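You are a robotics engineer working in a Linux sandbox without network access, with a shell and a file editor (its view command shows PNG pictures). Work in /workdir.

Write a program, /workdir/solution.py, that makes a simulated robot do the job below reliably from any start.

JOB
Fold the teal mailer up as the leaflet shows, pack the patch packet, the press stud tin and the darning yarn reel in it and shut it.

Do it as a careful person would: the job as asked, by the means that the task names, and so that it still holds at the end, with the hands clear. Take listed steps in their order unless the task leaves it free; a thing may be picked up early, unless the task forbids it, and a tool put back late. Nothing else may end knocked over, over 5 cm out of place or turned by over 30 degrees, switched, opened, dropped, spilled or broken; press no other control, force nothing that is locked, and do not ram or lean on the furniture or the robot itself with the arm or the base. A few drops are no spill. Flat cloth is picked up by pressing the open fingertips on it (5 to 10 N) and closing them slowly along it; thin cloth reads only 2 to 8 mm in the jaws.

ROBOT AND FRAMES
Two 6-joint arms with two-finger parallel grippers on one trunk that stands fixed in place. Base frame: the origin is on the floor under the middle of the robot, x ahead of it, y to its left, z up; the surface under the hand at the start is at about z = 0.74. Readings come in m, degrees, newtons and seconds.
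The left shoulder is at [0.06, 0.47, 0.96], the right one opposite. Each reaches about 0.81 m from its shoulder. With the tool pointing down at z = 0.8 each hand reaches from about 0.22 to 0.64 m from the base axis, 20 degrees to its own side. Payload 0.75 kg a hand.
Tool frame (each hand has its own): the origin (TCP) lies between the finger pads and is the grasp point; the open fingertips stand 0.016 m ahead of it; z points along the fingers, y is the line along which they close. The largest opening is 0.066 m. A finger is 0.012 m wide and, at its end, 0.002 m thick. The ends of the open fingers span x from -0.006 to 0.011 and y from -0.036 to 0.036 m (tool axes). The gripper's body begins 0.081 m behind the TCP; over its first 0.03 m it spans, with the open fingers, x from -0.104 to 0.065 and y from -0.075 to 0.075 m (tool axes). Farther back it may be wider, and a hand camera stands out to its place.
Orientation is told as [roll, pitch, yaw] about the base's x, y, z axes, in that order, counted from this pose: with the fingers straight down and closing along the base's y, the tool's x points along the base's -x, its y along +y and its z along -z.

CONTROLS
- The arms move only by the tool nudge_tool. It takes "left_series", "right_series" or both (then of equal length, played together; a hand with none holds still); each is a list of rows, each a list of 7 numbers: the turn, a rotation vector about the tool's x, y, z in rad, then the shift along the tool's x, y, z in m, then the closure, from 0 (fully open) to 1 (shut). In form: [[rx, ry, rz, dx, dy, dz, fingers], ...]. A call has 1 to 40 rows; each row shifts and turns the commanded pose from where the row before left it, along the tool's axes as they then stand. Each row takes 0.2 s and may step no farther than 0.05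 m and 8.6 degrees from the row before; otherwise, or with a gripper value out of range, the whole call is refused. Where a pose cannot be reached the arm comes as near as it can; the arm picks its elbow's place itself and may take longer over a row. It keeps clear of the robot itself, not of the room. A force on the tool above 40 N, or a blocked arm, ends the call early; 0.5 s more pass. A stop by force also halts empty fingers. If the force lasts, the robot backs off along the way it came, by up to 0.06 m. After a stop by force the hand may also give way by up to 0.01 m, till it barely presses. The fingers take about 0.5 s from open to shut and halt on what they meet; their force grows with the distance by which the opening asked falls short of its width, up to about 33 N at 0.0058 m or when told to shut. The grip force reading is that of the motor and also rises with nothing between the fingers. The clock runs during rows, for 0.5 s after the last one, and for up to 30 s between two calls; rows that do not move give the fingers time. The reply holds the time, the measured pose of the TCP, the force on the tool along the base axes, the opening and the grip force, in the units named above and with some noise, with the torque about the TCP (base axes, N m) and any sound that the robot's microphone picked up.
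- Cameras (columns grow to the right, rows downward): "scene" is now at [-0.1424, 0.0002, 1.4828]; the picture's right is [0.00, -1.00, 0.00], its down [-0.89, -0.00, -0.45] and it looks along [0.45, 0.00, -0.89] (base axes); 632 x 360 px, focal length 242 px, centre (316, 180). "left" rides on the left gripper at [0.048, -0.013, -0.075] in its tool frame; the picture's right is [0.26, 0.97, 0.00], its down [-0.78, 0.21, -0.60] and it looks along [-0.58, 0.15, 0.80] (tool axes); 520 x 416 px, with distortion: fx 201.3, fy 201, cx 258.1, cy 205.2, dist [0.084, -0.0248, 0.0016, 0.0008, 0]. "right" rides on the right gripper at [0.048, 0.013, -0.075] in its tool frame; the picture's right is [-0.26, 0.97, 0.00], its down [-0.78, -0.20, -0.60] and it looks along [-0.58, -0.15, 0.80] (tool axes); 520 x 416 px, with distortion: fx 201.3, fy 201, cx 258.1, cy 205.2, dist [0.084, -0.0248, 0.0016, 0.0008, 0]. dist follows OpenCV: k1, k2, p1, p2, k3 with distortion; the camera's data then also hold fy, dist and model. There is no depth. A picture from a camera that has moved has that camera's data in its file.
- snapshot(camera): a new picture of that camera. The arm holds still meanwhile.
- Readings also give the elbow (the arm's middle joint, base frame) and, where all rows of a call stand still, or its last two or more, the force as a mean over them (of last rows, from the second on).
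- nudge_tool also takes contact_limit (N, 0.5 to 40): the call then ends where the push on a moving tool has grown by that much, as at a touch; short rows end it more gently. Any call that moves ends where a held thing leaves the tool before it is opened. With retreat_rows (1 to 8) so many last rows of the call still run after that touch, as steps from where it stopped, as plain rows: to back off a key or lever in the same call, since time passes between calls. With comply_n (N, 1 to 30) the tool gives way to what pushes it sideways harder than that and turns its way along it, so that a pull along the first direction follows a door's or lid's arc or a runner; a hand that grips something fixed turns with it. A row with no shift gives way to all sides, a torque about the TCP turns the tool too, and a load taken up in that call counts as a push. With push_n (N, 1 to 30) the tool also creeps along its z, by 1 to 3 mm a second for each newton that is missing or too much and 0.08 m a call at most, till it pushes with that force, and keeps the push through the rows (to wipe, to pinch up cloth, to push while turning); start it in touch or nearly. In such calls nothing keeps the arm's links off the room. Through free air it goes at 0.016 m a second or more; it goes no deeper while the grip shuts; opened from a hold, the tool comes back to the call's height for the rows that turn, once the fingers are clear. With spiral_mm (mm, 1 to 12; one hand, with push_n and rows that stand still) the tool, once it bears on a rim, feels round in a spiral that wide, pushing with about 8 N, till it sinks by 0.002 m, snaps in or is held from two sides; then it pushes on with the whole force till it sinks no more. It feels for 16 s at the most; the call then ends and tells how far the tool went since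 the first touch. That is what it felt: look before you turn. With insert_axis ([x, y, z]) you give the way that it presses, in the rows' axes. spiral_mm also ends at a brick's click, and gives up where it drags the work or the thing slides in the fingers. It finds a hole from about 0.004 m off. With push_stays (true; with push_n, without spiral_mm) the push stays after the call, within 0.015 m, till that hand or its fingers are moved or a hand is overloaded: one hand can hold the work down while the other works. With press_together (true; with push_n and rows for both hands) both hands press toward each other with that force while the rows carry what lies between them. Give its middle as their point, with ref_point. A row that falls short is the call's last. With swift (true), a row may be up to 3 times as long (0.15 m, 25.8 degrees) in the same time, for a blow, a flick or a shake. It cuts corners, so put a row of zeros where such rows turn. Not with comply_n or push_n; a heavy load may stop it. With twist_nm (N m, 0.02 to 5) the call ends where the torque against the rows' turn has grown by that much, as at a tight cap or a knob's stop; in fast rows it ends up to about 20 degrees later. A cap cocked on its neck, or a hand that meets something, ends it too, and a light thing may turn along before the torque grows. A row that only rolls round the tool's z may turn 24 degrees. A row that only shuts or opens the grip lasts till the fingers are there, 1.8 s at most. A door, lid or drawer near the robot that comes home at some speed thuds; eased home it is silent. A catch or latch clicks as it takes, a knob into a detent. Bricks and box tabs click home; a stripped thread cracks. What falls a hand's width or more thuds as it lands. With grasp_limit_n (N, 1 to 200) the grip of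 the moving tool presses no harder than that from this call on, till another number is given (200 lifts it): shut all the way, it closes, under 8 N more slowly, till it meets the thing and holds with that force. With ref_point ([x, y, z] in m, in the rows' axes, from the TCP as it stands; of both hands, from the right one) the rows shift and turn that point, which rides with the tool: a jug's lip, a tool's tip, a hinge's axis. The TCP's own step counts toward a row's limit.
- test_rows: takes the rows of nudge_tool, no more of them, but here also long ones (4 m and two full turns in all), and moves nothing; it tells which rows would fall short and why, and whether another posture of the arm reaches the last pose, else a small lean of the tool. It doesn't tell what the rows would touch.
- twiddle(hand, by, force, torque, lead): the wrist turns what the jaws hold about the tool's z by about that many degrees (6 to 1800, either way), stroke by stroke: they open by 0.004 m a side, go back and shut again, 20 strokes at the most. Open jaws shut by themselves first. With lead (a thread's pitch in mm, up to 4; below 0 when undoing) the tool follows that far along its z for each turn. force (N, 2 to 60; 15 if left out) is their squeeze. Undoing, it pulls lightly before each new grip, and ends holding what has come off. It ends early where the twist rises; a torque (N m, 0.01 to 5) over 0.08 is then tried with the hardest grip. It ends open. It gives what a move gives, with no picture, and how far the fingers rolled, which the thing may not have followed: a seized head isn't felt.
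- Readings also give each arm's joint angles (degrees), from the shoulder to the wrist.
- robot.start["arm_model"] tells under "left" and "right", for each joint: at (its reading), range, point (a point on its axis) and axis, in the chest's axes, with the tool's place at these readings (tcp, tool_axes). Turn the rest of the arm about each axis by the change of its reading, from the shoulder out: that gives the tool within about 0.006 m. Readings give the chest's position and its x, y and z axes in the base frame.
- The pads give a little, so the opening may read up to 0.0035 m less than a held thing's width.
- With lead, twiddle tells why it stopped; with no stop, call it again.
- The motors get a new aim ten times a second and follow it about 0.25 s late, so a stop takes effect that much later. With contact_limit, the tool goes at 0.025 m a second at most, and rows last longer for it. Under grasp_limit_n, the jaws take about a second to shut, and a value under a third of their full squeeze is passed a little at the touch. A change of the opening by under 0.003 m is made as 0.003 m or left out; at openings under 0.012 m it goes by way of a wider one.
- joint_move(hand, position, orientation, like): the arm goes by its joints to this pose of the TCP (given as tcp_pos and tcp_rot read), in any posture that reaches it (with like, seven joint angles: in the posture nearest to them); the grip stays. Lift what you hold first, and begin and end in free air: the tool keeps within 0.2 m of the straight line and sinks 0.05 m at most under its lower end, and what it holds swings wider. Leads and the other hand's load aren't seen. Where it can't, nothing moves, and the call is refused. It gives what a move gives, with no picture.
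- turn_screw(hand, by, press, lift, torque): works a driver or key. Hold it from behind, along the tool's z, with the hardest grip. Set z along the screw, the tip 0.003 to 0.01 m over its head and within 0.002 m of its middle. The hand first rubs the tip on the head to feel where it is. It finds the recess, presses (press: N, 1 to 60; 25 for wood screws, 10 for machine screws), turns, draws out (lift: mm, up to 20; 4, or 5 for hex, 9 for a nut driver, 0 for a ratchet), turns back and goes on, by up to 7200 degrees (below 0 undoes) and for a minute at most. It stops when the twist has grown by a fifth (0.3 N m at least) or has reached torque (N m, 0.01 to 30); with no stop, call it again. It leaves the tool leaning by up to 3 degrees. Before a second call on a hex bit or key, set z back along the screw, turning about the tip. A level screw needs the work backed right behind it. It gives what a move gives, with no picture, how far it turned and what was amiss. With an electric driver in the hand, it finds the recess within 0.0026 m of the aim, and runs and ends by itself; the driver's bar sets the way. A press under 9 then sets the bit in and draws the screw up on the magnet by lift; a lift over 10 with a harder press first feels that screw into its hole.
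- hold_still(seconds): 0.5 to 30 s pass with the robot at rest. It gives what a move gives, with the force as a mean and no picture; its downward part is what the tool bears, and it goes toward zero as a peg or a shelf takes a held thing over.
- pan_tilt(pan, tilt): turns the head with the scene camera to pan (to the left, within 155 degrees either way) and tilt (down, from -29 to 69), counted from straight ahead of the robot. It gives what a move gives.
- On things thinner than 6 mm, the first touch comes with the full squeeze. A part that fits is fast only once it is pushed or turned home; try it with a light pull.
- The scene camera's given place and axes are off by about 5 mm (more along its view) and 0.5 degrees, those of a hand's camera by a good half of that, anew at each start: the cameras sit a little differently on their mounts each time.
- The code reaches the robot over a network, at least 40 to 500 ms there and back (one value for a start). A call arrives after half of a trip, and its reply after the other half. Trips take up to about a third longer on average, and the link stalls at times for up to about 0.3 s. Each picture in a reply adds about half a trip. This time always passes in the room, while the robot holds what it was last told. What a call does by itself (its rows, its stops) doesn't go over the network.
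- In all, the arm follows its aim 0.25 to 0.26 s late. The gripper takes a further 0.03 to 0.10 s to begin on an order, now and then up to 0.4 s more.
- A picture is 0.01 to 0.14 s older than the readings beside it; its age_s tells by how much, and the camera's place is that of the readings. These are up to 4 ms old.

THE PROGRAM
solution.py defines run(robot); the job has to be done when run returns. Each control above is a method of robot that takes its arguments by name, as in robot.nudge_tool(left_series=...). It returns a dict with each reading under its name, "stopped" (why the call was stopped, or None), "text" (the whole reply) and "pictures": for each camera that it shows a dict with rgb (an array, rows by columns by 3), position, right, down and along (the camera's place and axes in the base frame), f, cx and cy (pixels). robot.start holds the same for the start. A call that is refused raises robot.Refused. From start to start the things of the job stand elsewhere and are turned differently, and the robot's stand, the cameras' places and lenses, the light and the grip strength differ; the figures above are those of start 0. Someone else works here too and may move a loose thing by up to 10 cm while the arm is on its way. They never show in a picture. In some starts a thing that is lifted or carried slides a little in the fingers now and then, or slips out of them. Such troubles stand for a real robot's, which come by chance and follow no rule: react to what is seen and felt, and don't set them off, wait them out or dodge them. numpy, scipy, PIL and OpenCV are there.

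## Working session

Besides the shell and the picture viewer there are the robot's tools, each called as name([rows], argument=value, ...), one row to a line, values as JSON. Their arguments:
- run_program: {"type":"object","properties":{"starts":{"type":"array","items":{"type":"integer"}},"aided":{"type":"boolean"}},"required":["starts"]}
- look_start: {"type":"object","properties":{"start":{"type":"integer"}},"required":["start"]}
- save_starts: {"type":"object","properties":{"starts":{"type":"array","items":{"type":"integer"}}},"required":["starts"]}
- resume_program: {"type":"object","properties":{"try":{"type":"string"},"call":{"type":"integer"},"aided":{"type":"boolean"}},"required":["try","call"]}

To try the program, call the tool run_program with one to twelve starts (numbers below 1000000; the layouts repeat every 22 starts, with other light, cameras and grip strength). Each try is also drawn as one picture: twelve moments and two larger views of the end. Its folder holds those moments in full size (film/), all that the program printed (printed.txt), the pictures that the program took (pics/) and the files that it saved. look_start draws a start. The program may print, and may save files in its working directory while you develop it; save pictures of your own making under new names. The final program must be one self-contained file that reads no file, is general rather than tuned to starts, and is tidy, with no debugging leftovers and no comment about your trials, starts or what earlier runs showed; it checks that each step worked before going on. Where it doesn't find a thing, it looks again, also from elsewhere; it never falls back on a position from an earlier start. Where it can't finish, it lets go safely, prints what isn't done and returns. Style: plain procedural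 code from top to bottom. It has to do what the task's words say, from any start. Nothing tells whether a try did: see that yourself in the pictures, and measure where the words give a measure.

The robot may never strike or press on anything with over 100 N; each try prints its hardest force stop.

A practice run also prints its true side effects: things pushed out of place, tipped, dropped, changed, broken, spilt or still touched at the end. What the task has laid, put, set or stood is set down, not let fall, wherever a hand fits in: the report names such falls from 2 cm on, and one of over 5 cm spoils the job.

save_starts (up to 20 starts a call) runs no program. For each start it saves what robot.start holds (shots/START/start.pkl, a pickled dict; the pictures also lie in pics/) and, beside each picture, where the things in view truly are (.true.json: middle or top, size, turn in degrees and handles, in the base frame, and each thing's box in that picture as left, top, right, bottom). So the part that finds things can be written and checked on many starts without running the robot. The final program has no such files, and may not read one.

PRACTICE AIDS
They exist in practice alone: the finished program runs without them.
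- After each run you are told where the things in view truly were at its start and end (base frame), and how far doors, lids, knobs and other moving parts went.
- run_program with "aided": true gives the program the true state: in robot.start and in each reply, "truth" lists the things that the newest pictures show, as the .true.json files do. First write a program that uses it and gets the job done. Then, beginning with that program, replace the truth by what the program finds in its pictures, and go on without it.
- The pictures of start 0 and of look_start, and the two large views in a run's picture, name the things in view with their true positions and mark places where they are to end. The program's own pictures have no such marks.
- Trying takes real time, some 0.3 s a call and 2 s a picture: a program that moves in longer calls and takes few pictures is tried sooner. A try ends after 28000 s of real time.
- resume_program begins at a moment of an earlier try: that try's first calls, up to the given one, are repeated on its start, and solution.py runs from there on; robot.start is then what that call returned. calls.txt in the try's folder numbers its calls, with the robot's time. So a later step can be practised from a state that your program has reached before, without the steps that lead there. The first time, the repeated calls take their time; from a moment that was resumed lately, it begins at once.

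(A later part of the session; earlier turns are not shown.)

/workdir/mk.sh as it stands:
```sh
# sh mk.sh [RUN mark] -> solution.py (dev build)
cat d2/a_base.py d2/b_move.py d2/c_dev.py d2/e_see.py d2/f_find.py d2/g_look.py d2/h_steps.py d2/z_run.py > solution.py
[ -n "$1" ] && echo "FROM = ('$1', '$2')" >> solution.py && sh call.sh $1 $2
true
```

```bash
cd /workdir && sh mk.sh && python3 -m py_compile solution.py && cat d2/dry.py d2/fake.py lv.py | head -220
```

```text
# dry run: python3 d2/dry.py  (runs solution.py on a perfect fake robot, prints clearances per move)
import sys, functools, pickle
from scipy.spatial import ConvexHull
dry = True
exec(open(sys.argv[1] if len(sys.argv) > 1 else '/workdir/solution.py').read())
def boxpts(x, y, z): return [(a, b, c) for a in x for b in y for c in z]
def hulls(s, gap):
    g = gap / 2; H = {}
    for t, k in ((1, "f+"), (-1, "f-")):
        H[k] = boxpts((-6, 6), (t * g, t * (g + 2)), (16,)) + boxpts((-22, 24), (t * g, t * (g + 19)), (-47,)) + boxpts((-22, 28), (t * g, t * (g + 23)), (-58,)) + boxpts((-22, 20), (t * g, t * (g + 23)), (-81,))
    H["rail"] = boxpts((-24, 20), (-75, 75), (-81, -111)); H["motor"] = boxpts((-28, 28), (-32, 32), (-111, -222)); y = 15 * s
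    H["cam"] = boxpts((42, 65), (y - 12, y + 12), (-73, -97)) + boxpts((20,), (y - 5, y + 5), (-90, -98))
    H["bump"] = [(x, y, z) for y in (-21, 21) for x, z in ((-63, -114), (-102, -96), (-111, -117), (-73, -140), (-30, -114), (-30, -135))]
    return {k: np.array(v, float) - [0, 0, 16] for k, v in H.items()}
def _samp(P, d=7):
    P = np.array(P, float); out = []
    for a, b in zip(P, np.roll(P, -1, 0)):
        k = max(1, int(np.linalg.norm(b - a) / 4)); out += [a + (b - a) * i / k for i in range(k)]
    out += [(x, y) for x in np.arange(P[:, 0].min() + 2, P[:, 0].max(), d) for y in np.arange(P[:, 1].min() + 2, P[:, 1].max(), d) if cv2.pointPolygonTest(P.astype(np.float32), (x, y), False) > 0]
    return np.c_[np.array(out), np.full(len(out), 1.4)]
SAMP = {k: _samp(v[3]) for k, v in PANELS.items()}
@functools.lru_cache(None)
def planes(s, gap): return {k: np.unique(ConvexHull(v).equations.round(4), axis=0) for k, v in hulls(s, gap).items()}
@functools.lru_cache(None)
def hpts(s, gap):
    o = []
    for v in hulls(s, gap).values():
        for t in ConvexHull(v).simplices:
            a, b, c = v[t]; o += [a, b, c] + [x * u + y * (1 - u) for u in (.25, .5, .75) for x, y in ((a, b), (b, c), (a, c))]
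    return np.unique(np.array(o).round(1), axis=0)
def dist(s, aim, P, parts):
    Q = (P - aim["p"]) @ aim["R"]; best = (999, "", 0)
    for k, E in planes(s, max(3, round(aim["gap"]))).items():
        if k[0] not in parts: continue
        d = (Q @ E[:, :3].T + E[:, 3]).max(1); i = d.argmin()
        if d[i] < best[0]: best = (d[i], k, i)
    return best
FRAMES = []
def dev_check(tracks, shapes):
    n = max(len(t) for t in tracks.values()); W = {}; qs = dict(S["joints"])
    def note(k, v, what=""):
        if k not in W or v < W[k][0]: W[k] = (v, what)
    for i in range(n):
        box = shapes[i] if shapes else S.get("box") or flat_box(0, 350); F = frames(box)
        C = np.vstack([SAMP[k] @ F[k][1].T + F[k][0] for k in PANELS]); N = np.concatenate([[k] * len(SAMP[k]) for k in PANELS])
        aims = {s: tracks[s][min(i, len(tracks[s]) - 1)] if s in tracks else S["aim"][s] for s in HAND}
        pts = {s: hpts(s, max(3, round(a["gap"]))) @ a["R"].T + a["p"] for s, a in aims.items()}
        FRAMES.append((box, aims))
        if shapes: note("boxz", C[:, 2].min() - 1.4, short(N[C[:, 2].argmin()]))
        note("hands", min(dist(LEFT, aims[LEFT], pts[RIGHT], "frmcb")[0], dist(RIGHT, aims[RIGHT], pts[LEFT], "frmcb")[0]), "@%d" % i)
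        for s in tracks:
            h = HAND[s][0].upper(); a = aims[s]; P = pts[s]; body = hpts(s, max(3, round(a["gap"])))[:, 2] < -45
            d, k, j = dist(s, a, C, "rmcb"); note(h + "body", d - 1.4, "%s/%s@%d" % (k, short(N[j]), i))
            m = N != (S["hold"][s][0] if s in S["hold"] else "")
            d, k, j = dist(s, a, C[m], "f"); note(h + "fing", d - 1.4, "%s@%d" % (short(N[m][j]), i))
            note(h + "table", P[body, 2].min()); note(h + "plat", np.maximum(P[:, 1] - 179, P[:, 2] - 95).min())
            q = ik(s, a["p"], a["R"], qs[s]); note(h + "jump", 25 - abs(q - qs[s]).max(), "@%d" % i); qs[s] = q
            mg = np.minimum(JOINT_HIGH - q, q - JOINT_LOW); note(h + "joint", mg.min(), "q%d=%d@%d" % (mg.argmin(), q[mg.argmin()], i)); note(h + "q4", abs(q[4]))
            note(h + "reach", 605 - np.linalg.norm(a["p"] - WRIST * a["R"][:, 2] - shoulder(s)))
    lim = dict(boxz=-1, hands=25, body=18, fing=4, table=25, plat=20, jump=3, joint=8, q4=12, reach=25)
    import inspect; fr = [f for f in inspect.stack() if f.function not in ("dev_check", "move", "follow", "<module>")][0]
    bad = " ".join("%s=%.0f%s" % (k, v, "(" + w + ")" if w else "") for k, (v, w) in W.items() if v < lim[k if k in lim else k[1:]])
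    if bad: print("  f%d-%d %s:%d" % (len(FRAMES) - n, len(FRAMES) - 1, fr.function, fr.lineno), bad)
class Fake:
    class Refused(Exception): pass
    def __init__(self):
        self.start = pickle.load(open('/workdir/shots/6/start.pkl', 'rb')); self.r = dict(self.start)
    def nudge_tool(self, left_series=None, right_series=None, **kw):
        self.r = dict(self.r, t=self.r["t"] + 0.2 * len(left_series or right_series) + 0.8, stopped=None, text="")
        for s in HAND:
            q = S["joints"][s]; p, R = fk(s, q); h = HAND[s]
            self.r[h + "_tcp_pos"] = TO_TABLE.T @ (p - TIP * R[:, 2] + TABLE_Z * UP) / 1000
            self.r[h + "_tcp_rot"] = Rotation.from_matrix(TO_TABLE.T @ R @ np.diag([-1., 1, -1])).as_euler("xyz", degrees=True)
            self.r[h + "_joint angles"] = np.insert(q, 2, 0); self.r[h + "_finger_gap"] = max(S["aim"][s]["gap"], S["widths"].get(s, 2.2)) / 1000
        return self.r
    def pan_tilt(self, **kw): return self.r
    def hold_still(self, seconds): return self.r
def draw(idx, name='/workdir/v/a.png'):
    rows = []
    for i in idx:
        box, aims = FRAMES[i]; F = frames(box); row = []
        for V in (np.array([[1, 0, 0], [0, -1, 0]]), np.array([[1, 0, 0], [0, 0, -1]]), np.array([[0, 1, 0], [0, 0, -1]])):
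            im = np.full((300, 480, 3), 255, np.uint8); f = lambda P: (((P - [0, 375, 0]) @ V.T) * 0.8 + [240, 170 if V[1, 1] else 290]).astype(np.int32)
            for k, v in PANELS.items(): cv2.polylines(im, [f(np.c_[v[3], np.full(len(v[3]), 1.4)] @ F[k][1].T + F[k][0])], True, (120, 120, 0))
            for s, a in aims.items():
                for P in hulls(s, a["gap"]).values(): cv2.polylines(im, [cv2.convexHull(f(P @ a["R"].T + a["p"]))], True, (0, 0, 200) if s > 0 else (200, 0, 0))
            cv2.putText(im, str(i), (3, 15), 0, 0.5, (0, 0, 0)); row.append(im)
        rows.append(np.hstack(row))
    cv2.imwrite(name, np.vstack(rows))
import os
def calibrate(): S["box"] = flat_box(*eval(os.environ.get("B", "20,360,15")))
run(Fake())
pickle.dump(FRAMES, open('/workdir/dev/frames.pkl', 'wb'))
if len(sys.argv) > 2: draw([int(a) for a in sys.argv[2:]])
# python3 d2/fake.py [file]: runs the program on a fake robot whose world is the program's own belief (catches Python errors)
import sys, os, pickle
src = open(sys.argv[1] if len(sys.argv) > 1 else '/workdir/solution.py').read(); os.makedirs('/tmp/fake', exist_ok=True); os.chdir('/tmp/fake'); open('out.txt', 'w')
exec(src)
ITEM = {PACKET: [vec(-230, 400, 0), 70], TIN: [vec(250, 330, 0), 0], REEL: [vec(221, 505, 0), 0]}
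class Fake:
    class Refused(Exception): pass
    def __init__(self):
        self.start = pickle.load(open('/workdir/shots/6/start.pkl', 'rb')); self.start["truth"] = []; self.r = dict(self.start); self.held = {}
        S["reply"] = self.start; self.mount = {}
        for s in HAND:
            P = self.start["pictures"][HAND[s]]; p, R = pose_read(s)
            self.mount[s] = (R.T @ (to_table(P["position"]) - p), R.T @ TO_TABLE @ np.column_stack([P[k] for k in ("right", "down", "along")]))
    def nudge_tool(self, left_series=None, right_series=None, **kw):
        self.r = dict(self.r, t=self.r["t"] + 0.2 * len(left_series or right_series) + 0.8, stopped=None, text="click")
        for s in HAND:
            q = S["joints"][s]; p, R = fk(s, q); h = HAND[s]; g = max(S["aim"][s]["gap"], 2.2)
            if s in self.held and g < 20:
                ITEM[self.held[s]][0] = p * (1, 1, 0)
            self.held.pop(s, 0)
            for n, (c, _) in ITEM.items():
                if np.linalg.norm((c - p)[:2]) < 8 and g < 20: g = 2 * SIZE[n][1] - 1.3; self.held[s] = n
            self.r[h + "_tcp_pos"] = TO_TABLE.T @ (p - TIP * R[:, 2] + TABLE_Z * UP) / 1000
            self.r[h + "_tcp_rot"] = Rotation.from_matrix(TO_TABLE.T @ R @ np.diag([-1., 1, -1])).as_euler("xyz", degrees=True)
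            self.r[h + "_joint angles"] = np.insert(q, 2, 0); self.r[h + "_finger_gap"] = g / 1000
        return self.r
    def pan_tilt(self, **kw): return self.r
    def hold_still(self, seconds): return self.r
    def snapshot(self, camera):
        P = dict(self.start["pictures"][camera]); s = {"scene": 0, "left": -1, "right": 1}[camera]
        if s:
            p, R = fk(s, S["joints"][s]); c, A = p + R @ self.mount[s][0], TO_TABLE.T @ R @ self.mount[s][1]
            P.update(position=TO_TABLE.T @ (c + TABLE_Z * UP) / 1000, right=A[:, 0], down=A[:, 1], along=A[:, 2])
        keep = S["arm"], S["mount"]; S["arm"] = {k: 0 * v for k, v in keep[0].items()}; S["mount"] = {k: 0 * v for k, v in keep[1].items()}
        v = make_view(s, P); S["arm"], S["mount"] = keep; box = S.get("box") if "gauge" in S or S["arm"][1].any() else flat_box(20, 360, 15)
        wood = vec(200, 160, 110); im = np.zeros(P["rgb"].shape, np.uint8); im[:] = wood; base = np.log(wood + 12)
        def poly(pts, col):
            if ((pts - v["c"]) @ v["R"][:, 2] > 5).all(): cv2.fillPoly(im, [np.clip(8 * project(v, pts), -2e4, 2e4).astype(np.int32)], [float(x) for x in col], cv2.LINE_AA, 3)
        def col(k): b, r, y = TINT[k]; g = b - (r - y) / 3; return np.exp(base + (g + r, g, g - y)) - 12
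        for k, (p0, R0) in enumerate(frames(box).values()): poly(p0 + RIM[RIM_PANEL == k] @ R0.T, (40, 120, 120))
        for n, (c, yaw) in ITEM.items():
            l, w, h = SIZE[n]; ring = lambda r, z: np.array([c + (r * cos(a), r * sin(a), z) for a in range(0, 360, 15)])
            rect = lambda y0, y1, z: c + np.array([(-l, y0, z), (l, y0, z), (l, y1, z), (-l, y1, z)]) @ rz(yaw).T
            for z in np.linspace(0, h, 8):
                if n == PACKET: poly(rect(-w, w, z), col("grey"))
                elif n == TIN: poly(ring(w, z), col("red" if z > 11 else "grey"))
                else: poly(ring(15.5 if 2 < z < 27 else w, z), col("yarn" if 2 < z < 27 else "flange"))
            if n == PACKET: poly(rect(-w, w, h), col("paper")); poly(rect(-w, -9.3, h), col("blue"))
            if n == TIN: poly(ring(21.3, h), col("cream"))
        F = frames(box); back = lambda p: TO_TABLE.T @ (p + TABLE_Z * UP) / 1000
        truth = [dict(name="teal mailer " + k, now=box[n], centre=back(F[n][0] + F[n][1] @ vec(*c, MID))) for k, (n, c) in globals().get("TRUE", {}).items()] + [dict(name=n, centre=back(c), yaw=y, tilt=0) for n, (c, y) in ITEM.items()]
        return dict(pictures={camera: dict(P, rgb=im)}, truth=truth, text="", stopped=None)
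def require(good, trouble):
    if not good: print("REQUIRE", trouble)
def dev_after(): pass
run(Fake())
os.system("wc -l out.txt; grep -A9 Traceback out.txt; grep -e REQUIRE -e find -e yaw out.txt; tail -n 2 out.txt | cut -c1-200")
# python3 lv.py RUN idx... [c=cols] [s=scale] [o: overlay estimate] [t: overlay truth] -> v/a.png ; idx may be f3 for a film frame
import sys
exec(open('/workdir/d2/vt.py').read())
a=sys.argv[1:]; L=load(a[0]); cols=3; sc=1.0; ov=None; ims=[]
for x in a[1:]:
    if x.startswith('c='): cols=int(x[2:])
    elif x.startswith('s='): sc=float(x[2:])
    elif x in 'ot': ov={'o':'box','t':'true'}[x]
for x in a[1:]:
    if x[0]=='f': ims.append(cv2.resize(cv2.imread(sorted(glob.glob(rundir(a[0])+'/film/*'))[int(x[1:])]),(520,416)))
    if not x[0].isdigit(): continue
    i,_,j=x.partition('.'); e=L[int(i)]
    for k,v in enumerate(views_of(a[0],e,L)):
        if j and str(k) not in j: continue
        ims.append(plain(v,e['box'],e.get(ov) if ov else None,"%s %s"%(i,e['tag'])))
sheet(ims,cols,sc)
```

run_program(starts=[6,13,4], aided=true)

```text
start 6: the program ran to its end; ended at 532 s after 367 calls; force stops 0; side effects: none; picture: runs/039_start6/film.png
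truly, at the start (base frame, m): teal mailer middle [0.371, -0.022, 0.741], turned -92.0 degrees; patch packet middle [0.523, 0.274, 0.749], turned 18.0 degrees; teal mailer inside top [0.375, -0.022, 0.743], turned -92.0 degrees; press stud tin middle [0.378, -0.311, 0.75], turned -125.0 degrees; darning yarn reel middle [0.505, -0.221, 0.755], turned -123.0 degrees; teal mailer right front ear middle [0.286, -0.133, 0.741], turned to -0.0 degrees (shut 90.0, open 0.0); teal mailer right outer wall middle [0.367, -0.144, 0.741], turned to -0.0 degrees (shut 90.0, open 0.0); teal mailer right wall top middle [0.367, -0.176, 0.741], turned to 0.0 degrees (shut 90.0, open 0.0); teal mailer right inner wall middle [0.366, -0.208, 0.741], turned to 0.0 degrees (shut 90.0, open 0.0); teal mailer left outer wall middle [0.375, 0.101, 0.741], turned to -0.0 degrees (shut 90.0, open 0.0); teal mailer left front ear middle [0.293, 0.094, 0.741], turned to -0.0 degrees (shut 90.0, open 0.0); teal mailer left wall top middle [0.376, 0.133, 0.741], turned to 0.0 degrees (shut 90.0, open 0.0); teal mailer right back ear middle [0.449, -0.138, 0.741], turned to 0.0 degrees (shut 90.0, open 0.0); teal mailer front wall middle [0.288, -0.019, 0.741], turned to 0.0 degrees (shut 90.0, open 0.0); teal mailer left inner wall middle [0.377, 0.165, 0.741], turned to 0.0 degrees (shut 90.0, open 0.0); teal mailer left back ear middle [0.456, 0.09, 0.741], turned to 0.0 degrees (shut 90.0, open 0.0)
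truly, at the end (base frame, m): teal mailer middle [0.402, 0.011, 0.741], turned -82.0 degrees; patch packet middle [0.406, 0.054, 0.752], turned 7.0 degrees; teal mailer inside top [0.406, 0.012, 0.743], turned -82.0 degrees; press stud tin middle [0.435, -0.025, 0.753], turned -74.0 degrees; darning yarn reel middle [0.391, 0.003, 0.758], turned -70.0 degrees; teal mailer right lid wing middle [0.486, -0.059, 0.851], turned to 91.9 degrees (shut 90.0, open 0.0); teal mailer left lid wing middle [0.465, 0.1, 0.851], turned to 95.8 degrees (shut 90.0, open 0.0); teal mailer right back ear middle [0.458, -0.073, 0.776], turned to 87.4 degrees (shut 90.0, open 0.0); teal mailer right inner wall middle [0.417, -0.097, 0.807], turned to 61.6 degrees (shut 90.0, open 0.0); teal mailer right wall top middle [0.42, -0.12, 0.788], turned to 37.0 degrees (shut 90.0, open 0.0); teal mailer left inner wall middle [0.388, 0.118, 0.807], turned to 59.3 degrees (shut 90.0, open 0.0); teal mailer left wall top middle [0.385, 0.142, 0.789], turned to 39.0 degrees (shut 90.0, open 0.0); teal mailer left back ear middle [0.434, 0.108, 0.776], turned to 87.0 degrees (shut 90.0, open 0.0); teal mailer right outer wall middle [0.417, -0.101, 0.763], turned to 47.4 degrees (shut 90.0, open 0.0); teal mailer lid middle [0.495, 0.024, 0.844], turned to 7.1 degrees (shut 90.0, open 0.0); teal mailer left outer wall middle [0.387, 0.123, 0.763], turned to 48.6 degrees (shut 90.0, open 0.0)
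truly, parts that move: teal mailer right front ear turns from 90 (shut) to 0 (open) degrees: -0 at the start, -1.5 to 161.9 on the way, 89.5 at the end; teal mailer right outer wall turns from 90 (shut) to 0 (open) degrees: -0 at the start, -0.6 to 90.3 on the way, 47.4 at the end; teal mailer right wall top turns from 90 (shut) to 0 (open) degrees: 0 at the start, 0 to 71.2 on the way, 37 at the end; teal mailer right inner wall turns from 90 (shut) to 0 (open) degrees: 0 at the start, 0 to 116.9 on the way, 61.6 at the end; teal mailer left outer wall turns from 90 (shut) to 0 (open) degrees: -0 at the start, -0.6 to 90 on the way, 48.6 at the end; teal mailer left front ear turns from 90 (shut) to 0 (open) degrees: -0 at the start, -0 to 160.6 on the way, 89 at the end; teal mailer left wall top turns from 90 (shut) to 0 (open) degrees: 0 at the start, 0 to 73.6 on the way, 39 at the end; teal mailer right back ear turns from 90 (shut) to 0 (open) degrees: 0 at the start, -13.7 to 152.1 on the way, 87.4 at the end

start 13: the program ran to its end; ended at 206 s after 134 calls; force stops 0; side effects: none; picture: runs/039_start13/film.png
truly, at the start (base frame, m): teal mailer middle [0.388, -0.088, 0.741], turned -116.0 degrees; patch packet middle [0.32, 0.172, 0.749], turned -24.0 degrees; teal mailer inside top [0.392, -0.09, 0.743], turned -116.0 degrees; press stud tin middle [0.386, -0.326, 0.75], turned -91.0 degrees; darning yarn reel middle [0.466, -0.327, 0.755], turned -108.0 degrees; teal mailer left front ear middle [0.365, 0.05, 0.741], turned to -0.0 degrees (shut 90.0, open 0.0); teal mailer front wall middle [0.314, -0.051, 0.741], turned to 0.0 degrees (shut 90.0, open 0.0); teal mailer right lid wing middle [0.491, -0.253,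 0.741], turned to 0.0 degrees (shut 90.0, open 0.0); teal mailer right back ear middle [0.412, -0.226, 0.741], turned to 0.0 degrees (shut 90.0, open 0.0); teal mailer left outer wall middle [0.442, 0.022, 0.741], turned to -0.0 degrees (shut 90.0, open 0.0); teal mailer right inner wall middle [0.306, -0.255, 0.741], turned to 0.0 degrees (shut 90.0, open 0.0); teal mailer left wall top middle [0.456, 0.051, 0.741], turned to 0.0 degrees (shut 90.0, open 0.0); teal mailer right wall top middle [0.32, -0.227, 0.741], turned to 0.0 degrees (shut 90.0, open 0.0); teal mailer right front ear middle [0.265, -0.154, 0.741], turned to -0.0 degrees (shut 90.0, open 0.0); teal mailer left inner wall middle [0.47, 0.08, 0.741], turned to 0.0 degrees (shut 90.0, open 0.0); teal mailer right outer wall middle [0.334, -0.198, 0.741], turned to -0.0 degrees (shut 90.0, open 0.0)
truly, at the end (base frame, m): teal mailer middle [0.318, -0.056, 0.742], turned -85.0 degrees; patch packet middle [0.322, 0.314, 0.749], turned -25.0 degrees; teal mailer inside top [0.322, -0.056, 0.743], turned -85.0 degrees; press stud tin middle [0.386, -0.326, 0.75], turned -91.0 degrees; darning yarn reel middle [0.466, -0.327, 0.755], turned -108.0 degrees; teal mailer right wall top middle [0.33, -0.211, 0.742], turned to 0.0 degrees (shut 90.0, open 0.0); teal mailer right inner wall middle [0.333, -0.242, 0.742], turned to 0.0 degrees (shut 90.0, open 0.0); teal mailer right outer wall middle [0.328, -0.178, 0.742], turned to -0.0 degrees (shut 90.0, open 0.0); teal mailer left inner wall middle [0.302, 0.13, 0.742], turned to 0.0 degrees (shut 90.0, open 0.0); teal mailer right back ear middle [0.408, -0.163, 0.742], turned to 0.0 degrees (shut 90.0, open 0.0); teal mailer left wall top middle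 [0.305, 0.098, 0.742], turned to -0.0 degrees (shut 90.0, open 0.0); teal mailer right front ear middle [0.246, -0.176, 0.742], turned to 0.0 degrees (shut 90.0, open 0.0); teal mailer left back ear middle [0.389, 0.064, 0.742], turned to 0.0 degrees (shut 90.0, open 0.0); teal mailer left outer wall middle [0.307, 0.066, 0.742], turned to 0.0 degrees (shut 90.0, open 0.0); teal mailer right lid wing middle [0.491, -0.145, 0.742], turned to 0.0 degrees (shut 90.0, open 0.0); teal mailer left lid wing middle [0.473, 0.06, 0.742], turned to 0.0 degrees (shut 90.0, open 0.0)
truly, parts that move: teal mailer left front ear turns from 90 (shut) to 0 (open) degrees: -0 at the start, -0 to -0 on the way, 0 at the end; teal mailer front wall turns from 90 (shut) to 0 (open) degrees: 0 at the start, 0 to 0 on the way, -0 at the end; teal mailer right lid wing turns from 90 (shut) to 0 (open) degrees: 0 at the start, 0 to 0 on the way, 0 at the end; teal mailer right back ear turns from 90 (shut) to 0 (open) degrees: 0 at the start, 0 to 0 on the way, 0 at the end; teal mailer left outer wall turns from 90 (shut) to 0 (open) degrees: -0 at the start, -0 to -0 on the way, 0 at the end; teal mailer right inner wall turns from 90 (shut) to 0 (open) degrees: 0 at the start, 0 to 0 on the way, 0 at the end; teal mailer left wall top turns from 90 (shut) to 0 (open) degrees: 0 at the start, 0 to 0 on the way, -0 at the end; teal mailer right wall top turns from 90 (shut) to 0 (open) degrees: 0 at the start, 0 to 0 on the way, 0 at the end

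start 4: the program ran to its end; ended at 239 s after 184 calls; force stops 0; side effects: none; picture: runs/039_start4/film.png
truly, at the start (base frame, m): teal mailer middle [0.355, -0.039, 0.741], turned -57.0 degrees; patch packet middle [0.396, 0.232, 0.749], turned -19.0 degrees; teal mailer inside top [0.359, -0.037, 0.743], turned -57.0 degrees; press stud tin middle [0.302, -0.26, 0.75], turned -53.0 degrees; darning yarn reel middle [0.446, -0.346, 0.755], turned -65.0 degrees; teal mailer right inner wall middle [0.457, -0.196, 0.741], turned to 0.0 degrees (shut 90.0, open 0.0); teal mailer right front ear middle [0.349, -0.179, 0.741], turned to -0.0 degrees (shut 90.0, open 0.0); teal mailer right wall top middle [0.44, -0.169, 0.741], turned to 0.0 degrees (shut 90.0, open 0.0); teal mailer right outer wall middle [0.422, -0.142, 0.741], turned to -0.0 degrees (shut 90.0, open 0.0); teal mailer left outer wall middle [0.289, 0.063, 0.741], turned to -0.0 degrees (shut 90.0, open 0.0); teal mailer left wall top middle [0.271, 0.09, 0.741], turned to 0.0 degrees (shut 90.0, open 0.0); teal mailer right back ear middle [0.486, -0.09, 0.741], turned to 0.0 degrees (shut 90.0, open 0.0); teal mailer left inner wall middle [0.254, 0.117, 0.741], turned to 0.0 degrees (shut 90.0, open 0.0); teal mailer left front ear middle [0.225, 0.011, 0.741], turned to -0.0 degrees (shut 90.0, open 0.0); teal mailer left back ear middle [0.362, 0.1, 0.741], turned to 0.0 degrees (shut 90.0, open 0.0); teal mailer front wall middle [0.286, -0.085, 0.741], turned to 0.0 degrees (shut 90.0, open 0.0)
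truly, at the end (base frame, m): teal mailer middle [0.301, -0.011, 0.742], turned -88.0 degrees; patch packet middle [0.394, 0.319, 0.749], turned -19.0 degrees; teal mailer inside top [0.305, -0.011, 0.743], turned -88.0 degrees; press stud tin middle [0.305, -0.31, 0.75], turned -54.0 degrees; teal mailer right inner wall middle [0.308, -0.198, 0.742], turned to -0.0 degrees (shut 90.0, open 0.0); teal mailer right wall top middle [0.307, -0.166, 0.742], turned to 0.1 degrees (shut 90.0, open 0.0); teal mailer left back ear middle [0.378, 0.105, 0.742], turned to 0.0 degrees (shut 90.0, open 0.0); teal mailer right outer wall middle [0.306, -0.134, 0.742], turned to -0.0 degrees (shut 90.0, open 0.0); teal mailer left lid wing middle [0.462, 0.098, 0.742], turned to 0.0 degrees (shut 90.0, open 0.0); teal mailer left inner wall middle [0.294, 0.175, 0.742], turned to -0.0 degrees (shut 90.0, open 0.0); teal mailer left wall top middle [0.295, 0.144, 0.742], turned to 0.0 degrees (shut 90.0, open 0.0); teal mailer right back ear middle [0.387, -0.122, 0.742], turned to 0.0 degrees (shut 90.0, open 0.0); teal mailer left outer wall middle [0.296, 0.111, 0.742], turned to 0.0 degrees (shut 90.0, open 0.0); teal mailer right front ear middle [0.224, -0.128, 0.742], turned to 0.0 degrees (shut 90.0, open 0.0); teal mailer right lid wing middle [0.47, -0.108, 0.742], turned to 0.0 degrees (shut 90.0, open 0.0); teal mailer back wall middle [0.384, -0.008, 0.742], turned to -0.0 degrees (shut 90.0, open 0.0)
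truly, parts that move: teal mailer right inner wall turns from 90 (shut) to 0 (open) degrees: 0 at the start, 0 to 0 on the way, -0 at the end; teal mailer right front ear turns from 90 (shut) to 0 (open) degrees: -0 at the start, -0 to -0 on the way, 0 at the end; teal mailer right wall top turns from 90 (shut) to 0 (open) degrees: 0 at the start, 0 to 0.1 on the way, 0.1 at the end; teal mailer right outer wall turns from 90 (shut) to 0 (open) degrees: -0 at the start, -0 to -0 on the way, -0 at the end; teal mailer left outer wall turns from 90 (shut) to 0 (open) degrees: -0 at the start, -0 to -0 on the way, 0 at the end; teal mailer left wall top turns from 90 (shut) to 0 (open) degrees: 0 at the start, 0 to 0 on the way, 0 at the end; teal mailer right back ear turns from 90 (shut) to 0 (open) degrees: 0 at the start, 0 to 0 on the way, 0 at the end; teal mailer left inner wall turns from 90 (shut) to 0 (open) degrees: 0 at the start, 0 to 0 on the way, -0 at the end
```

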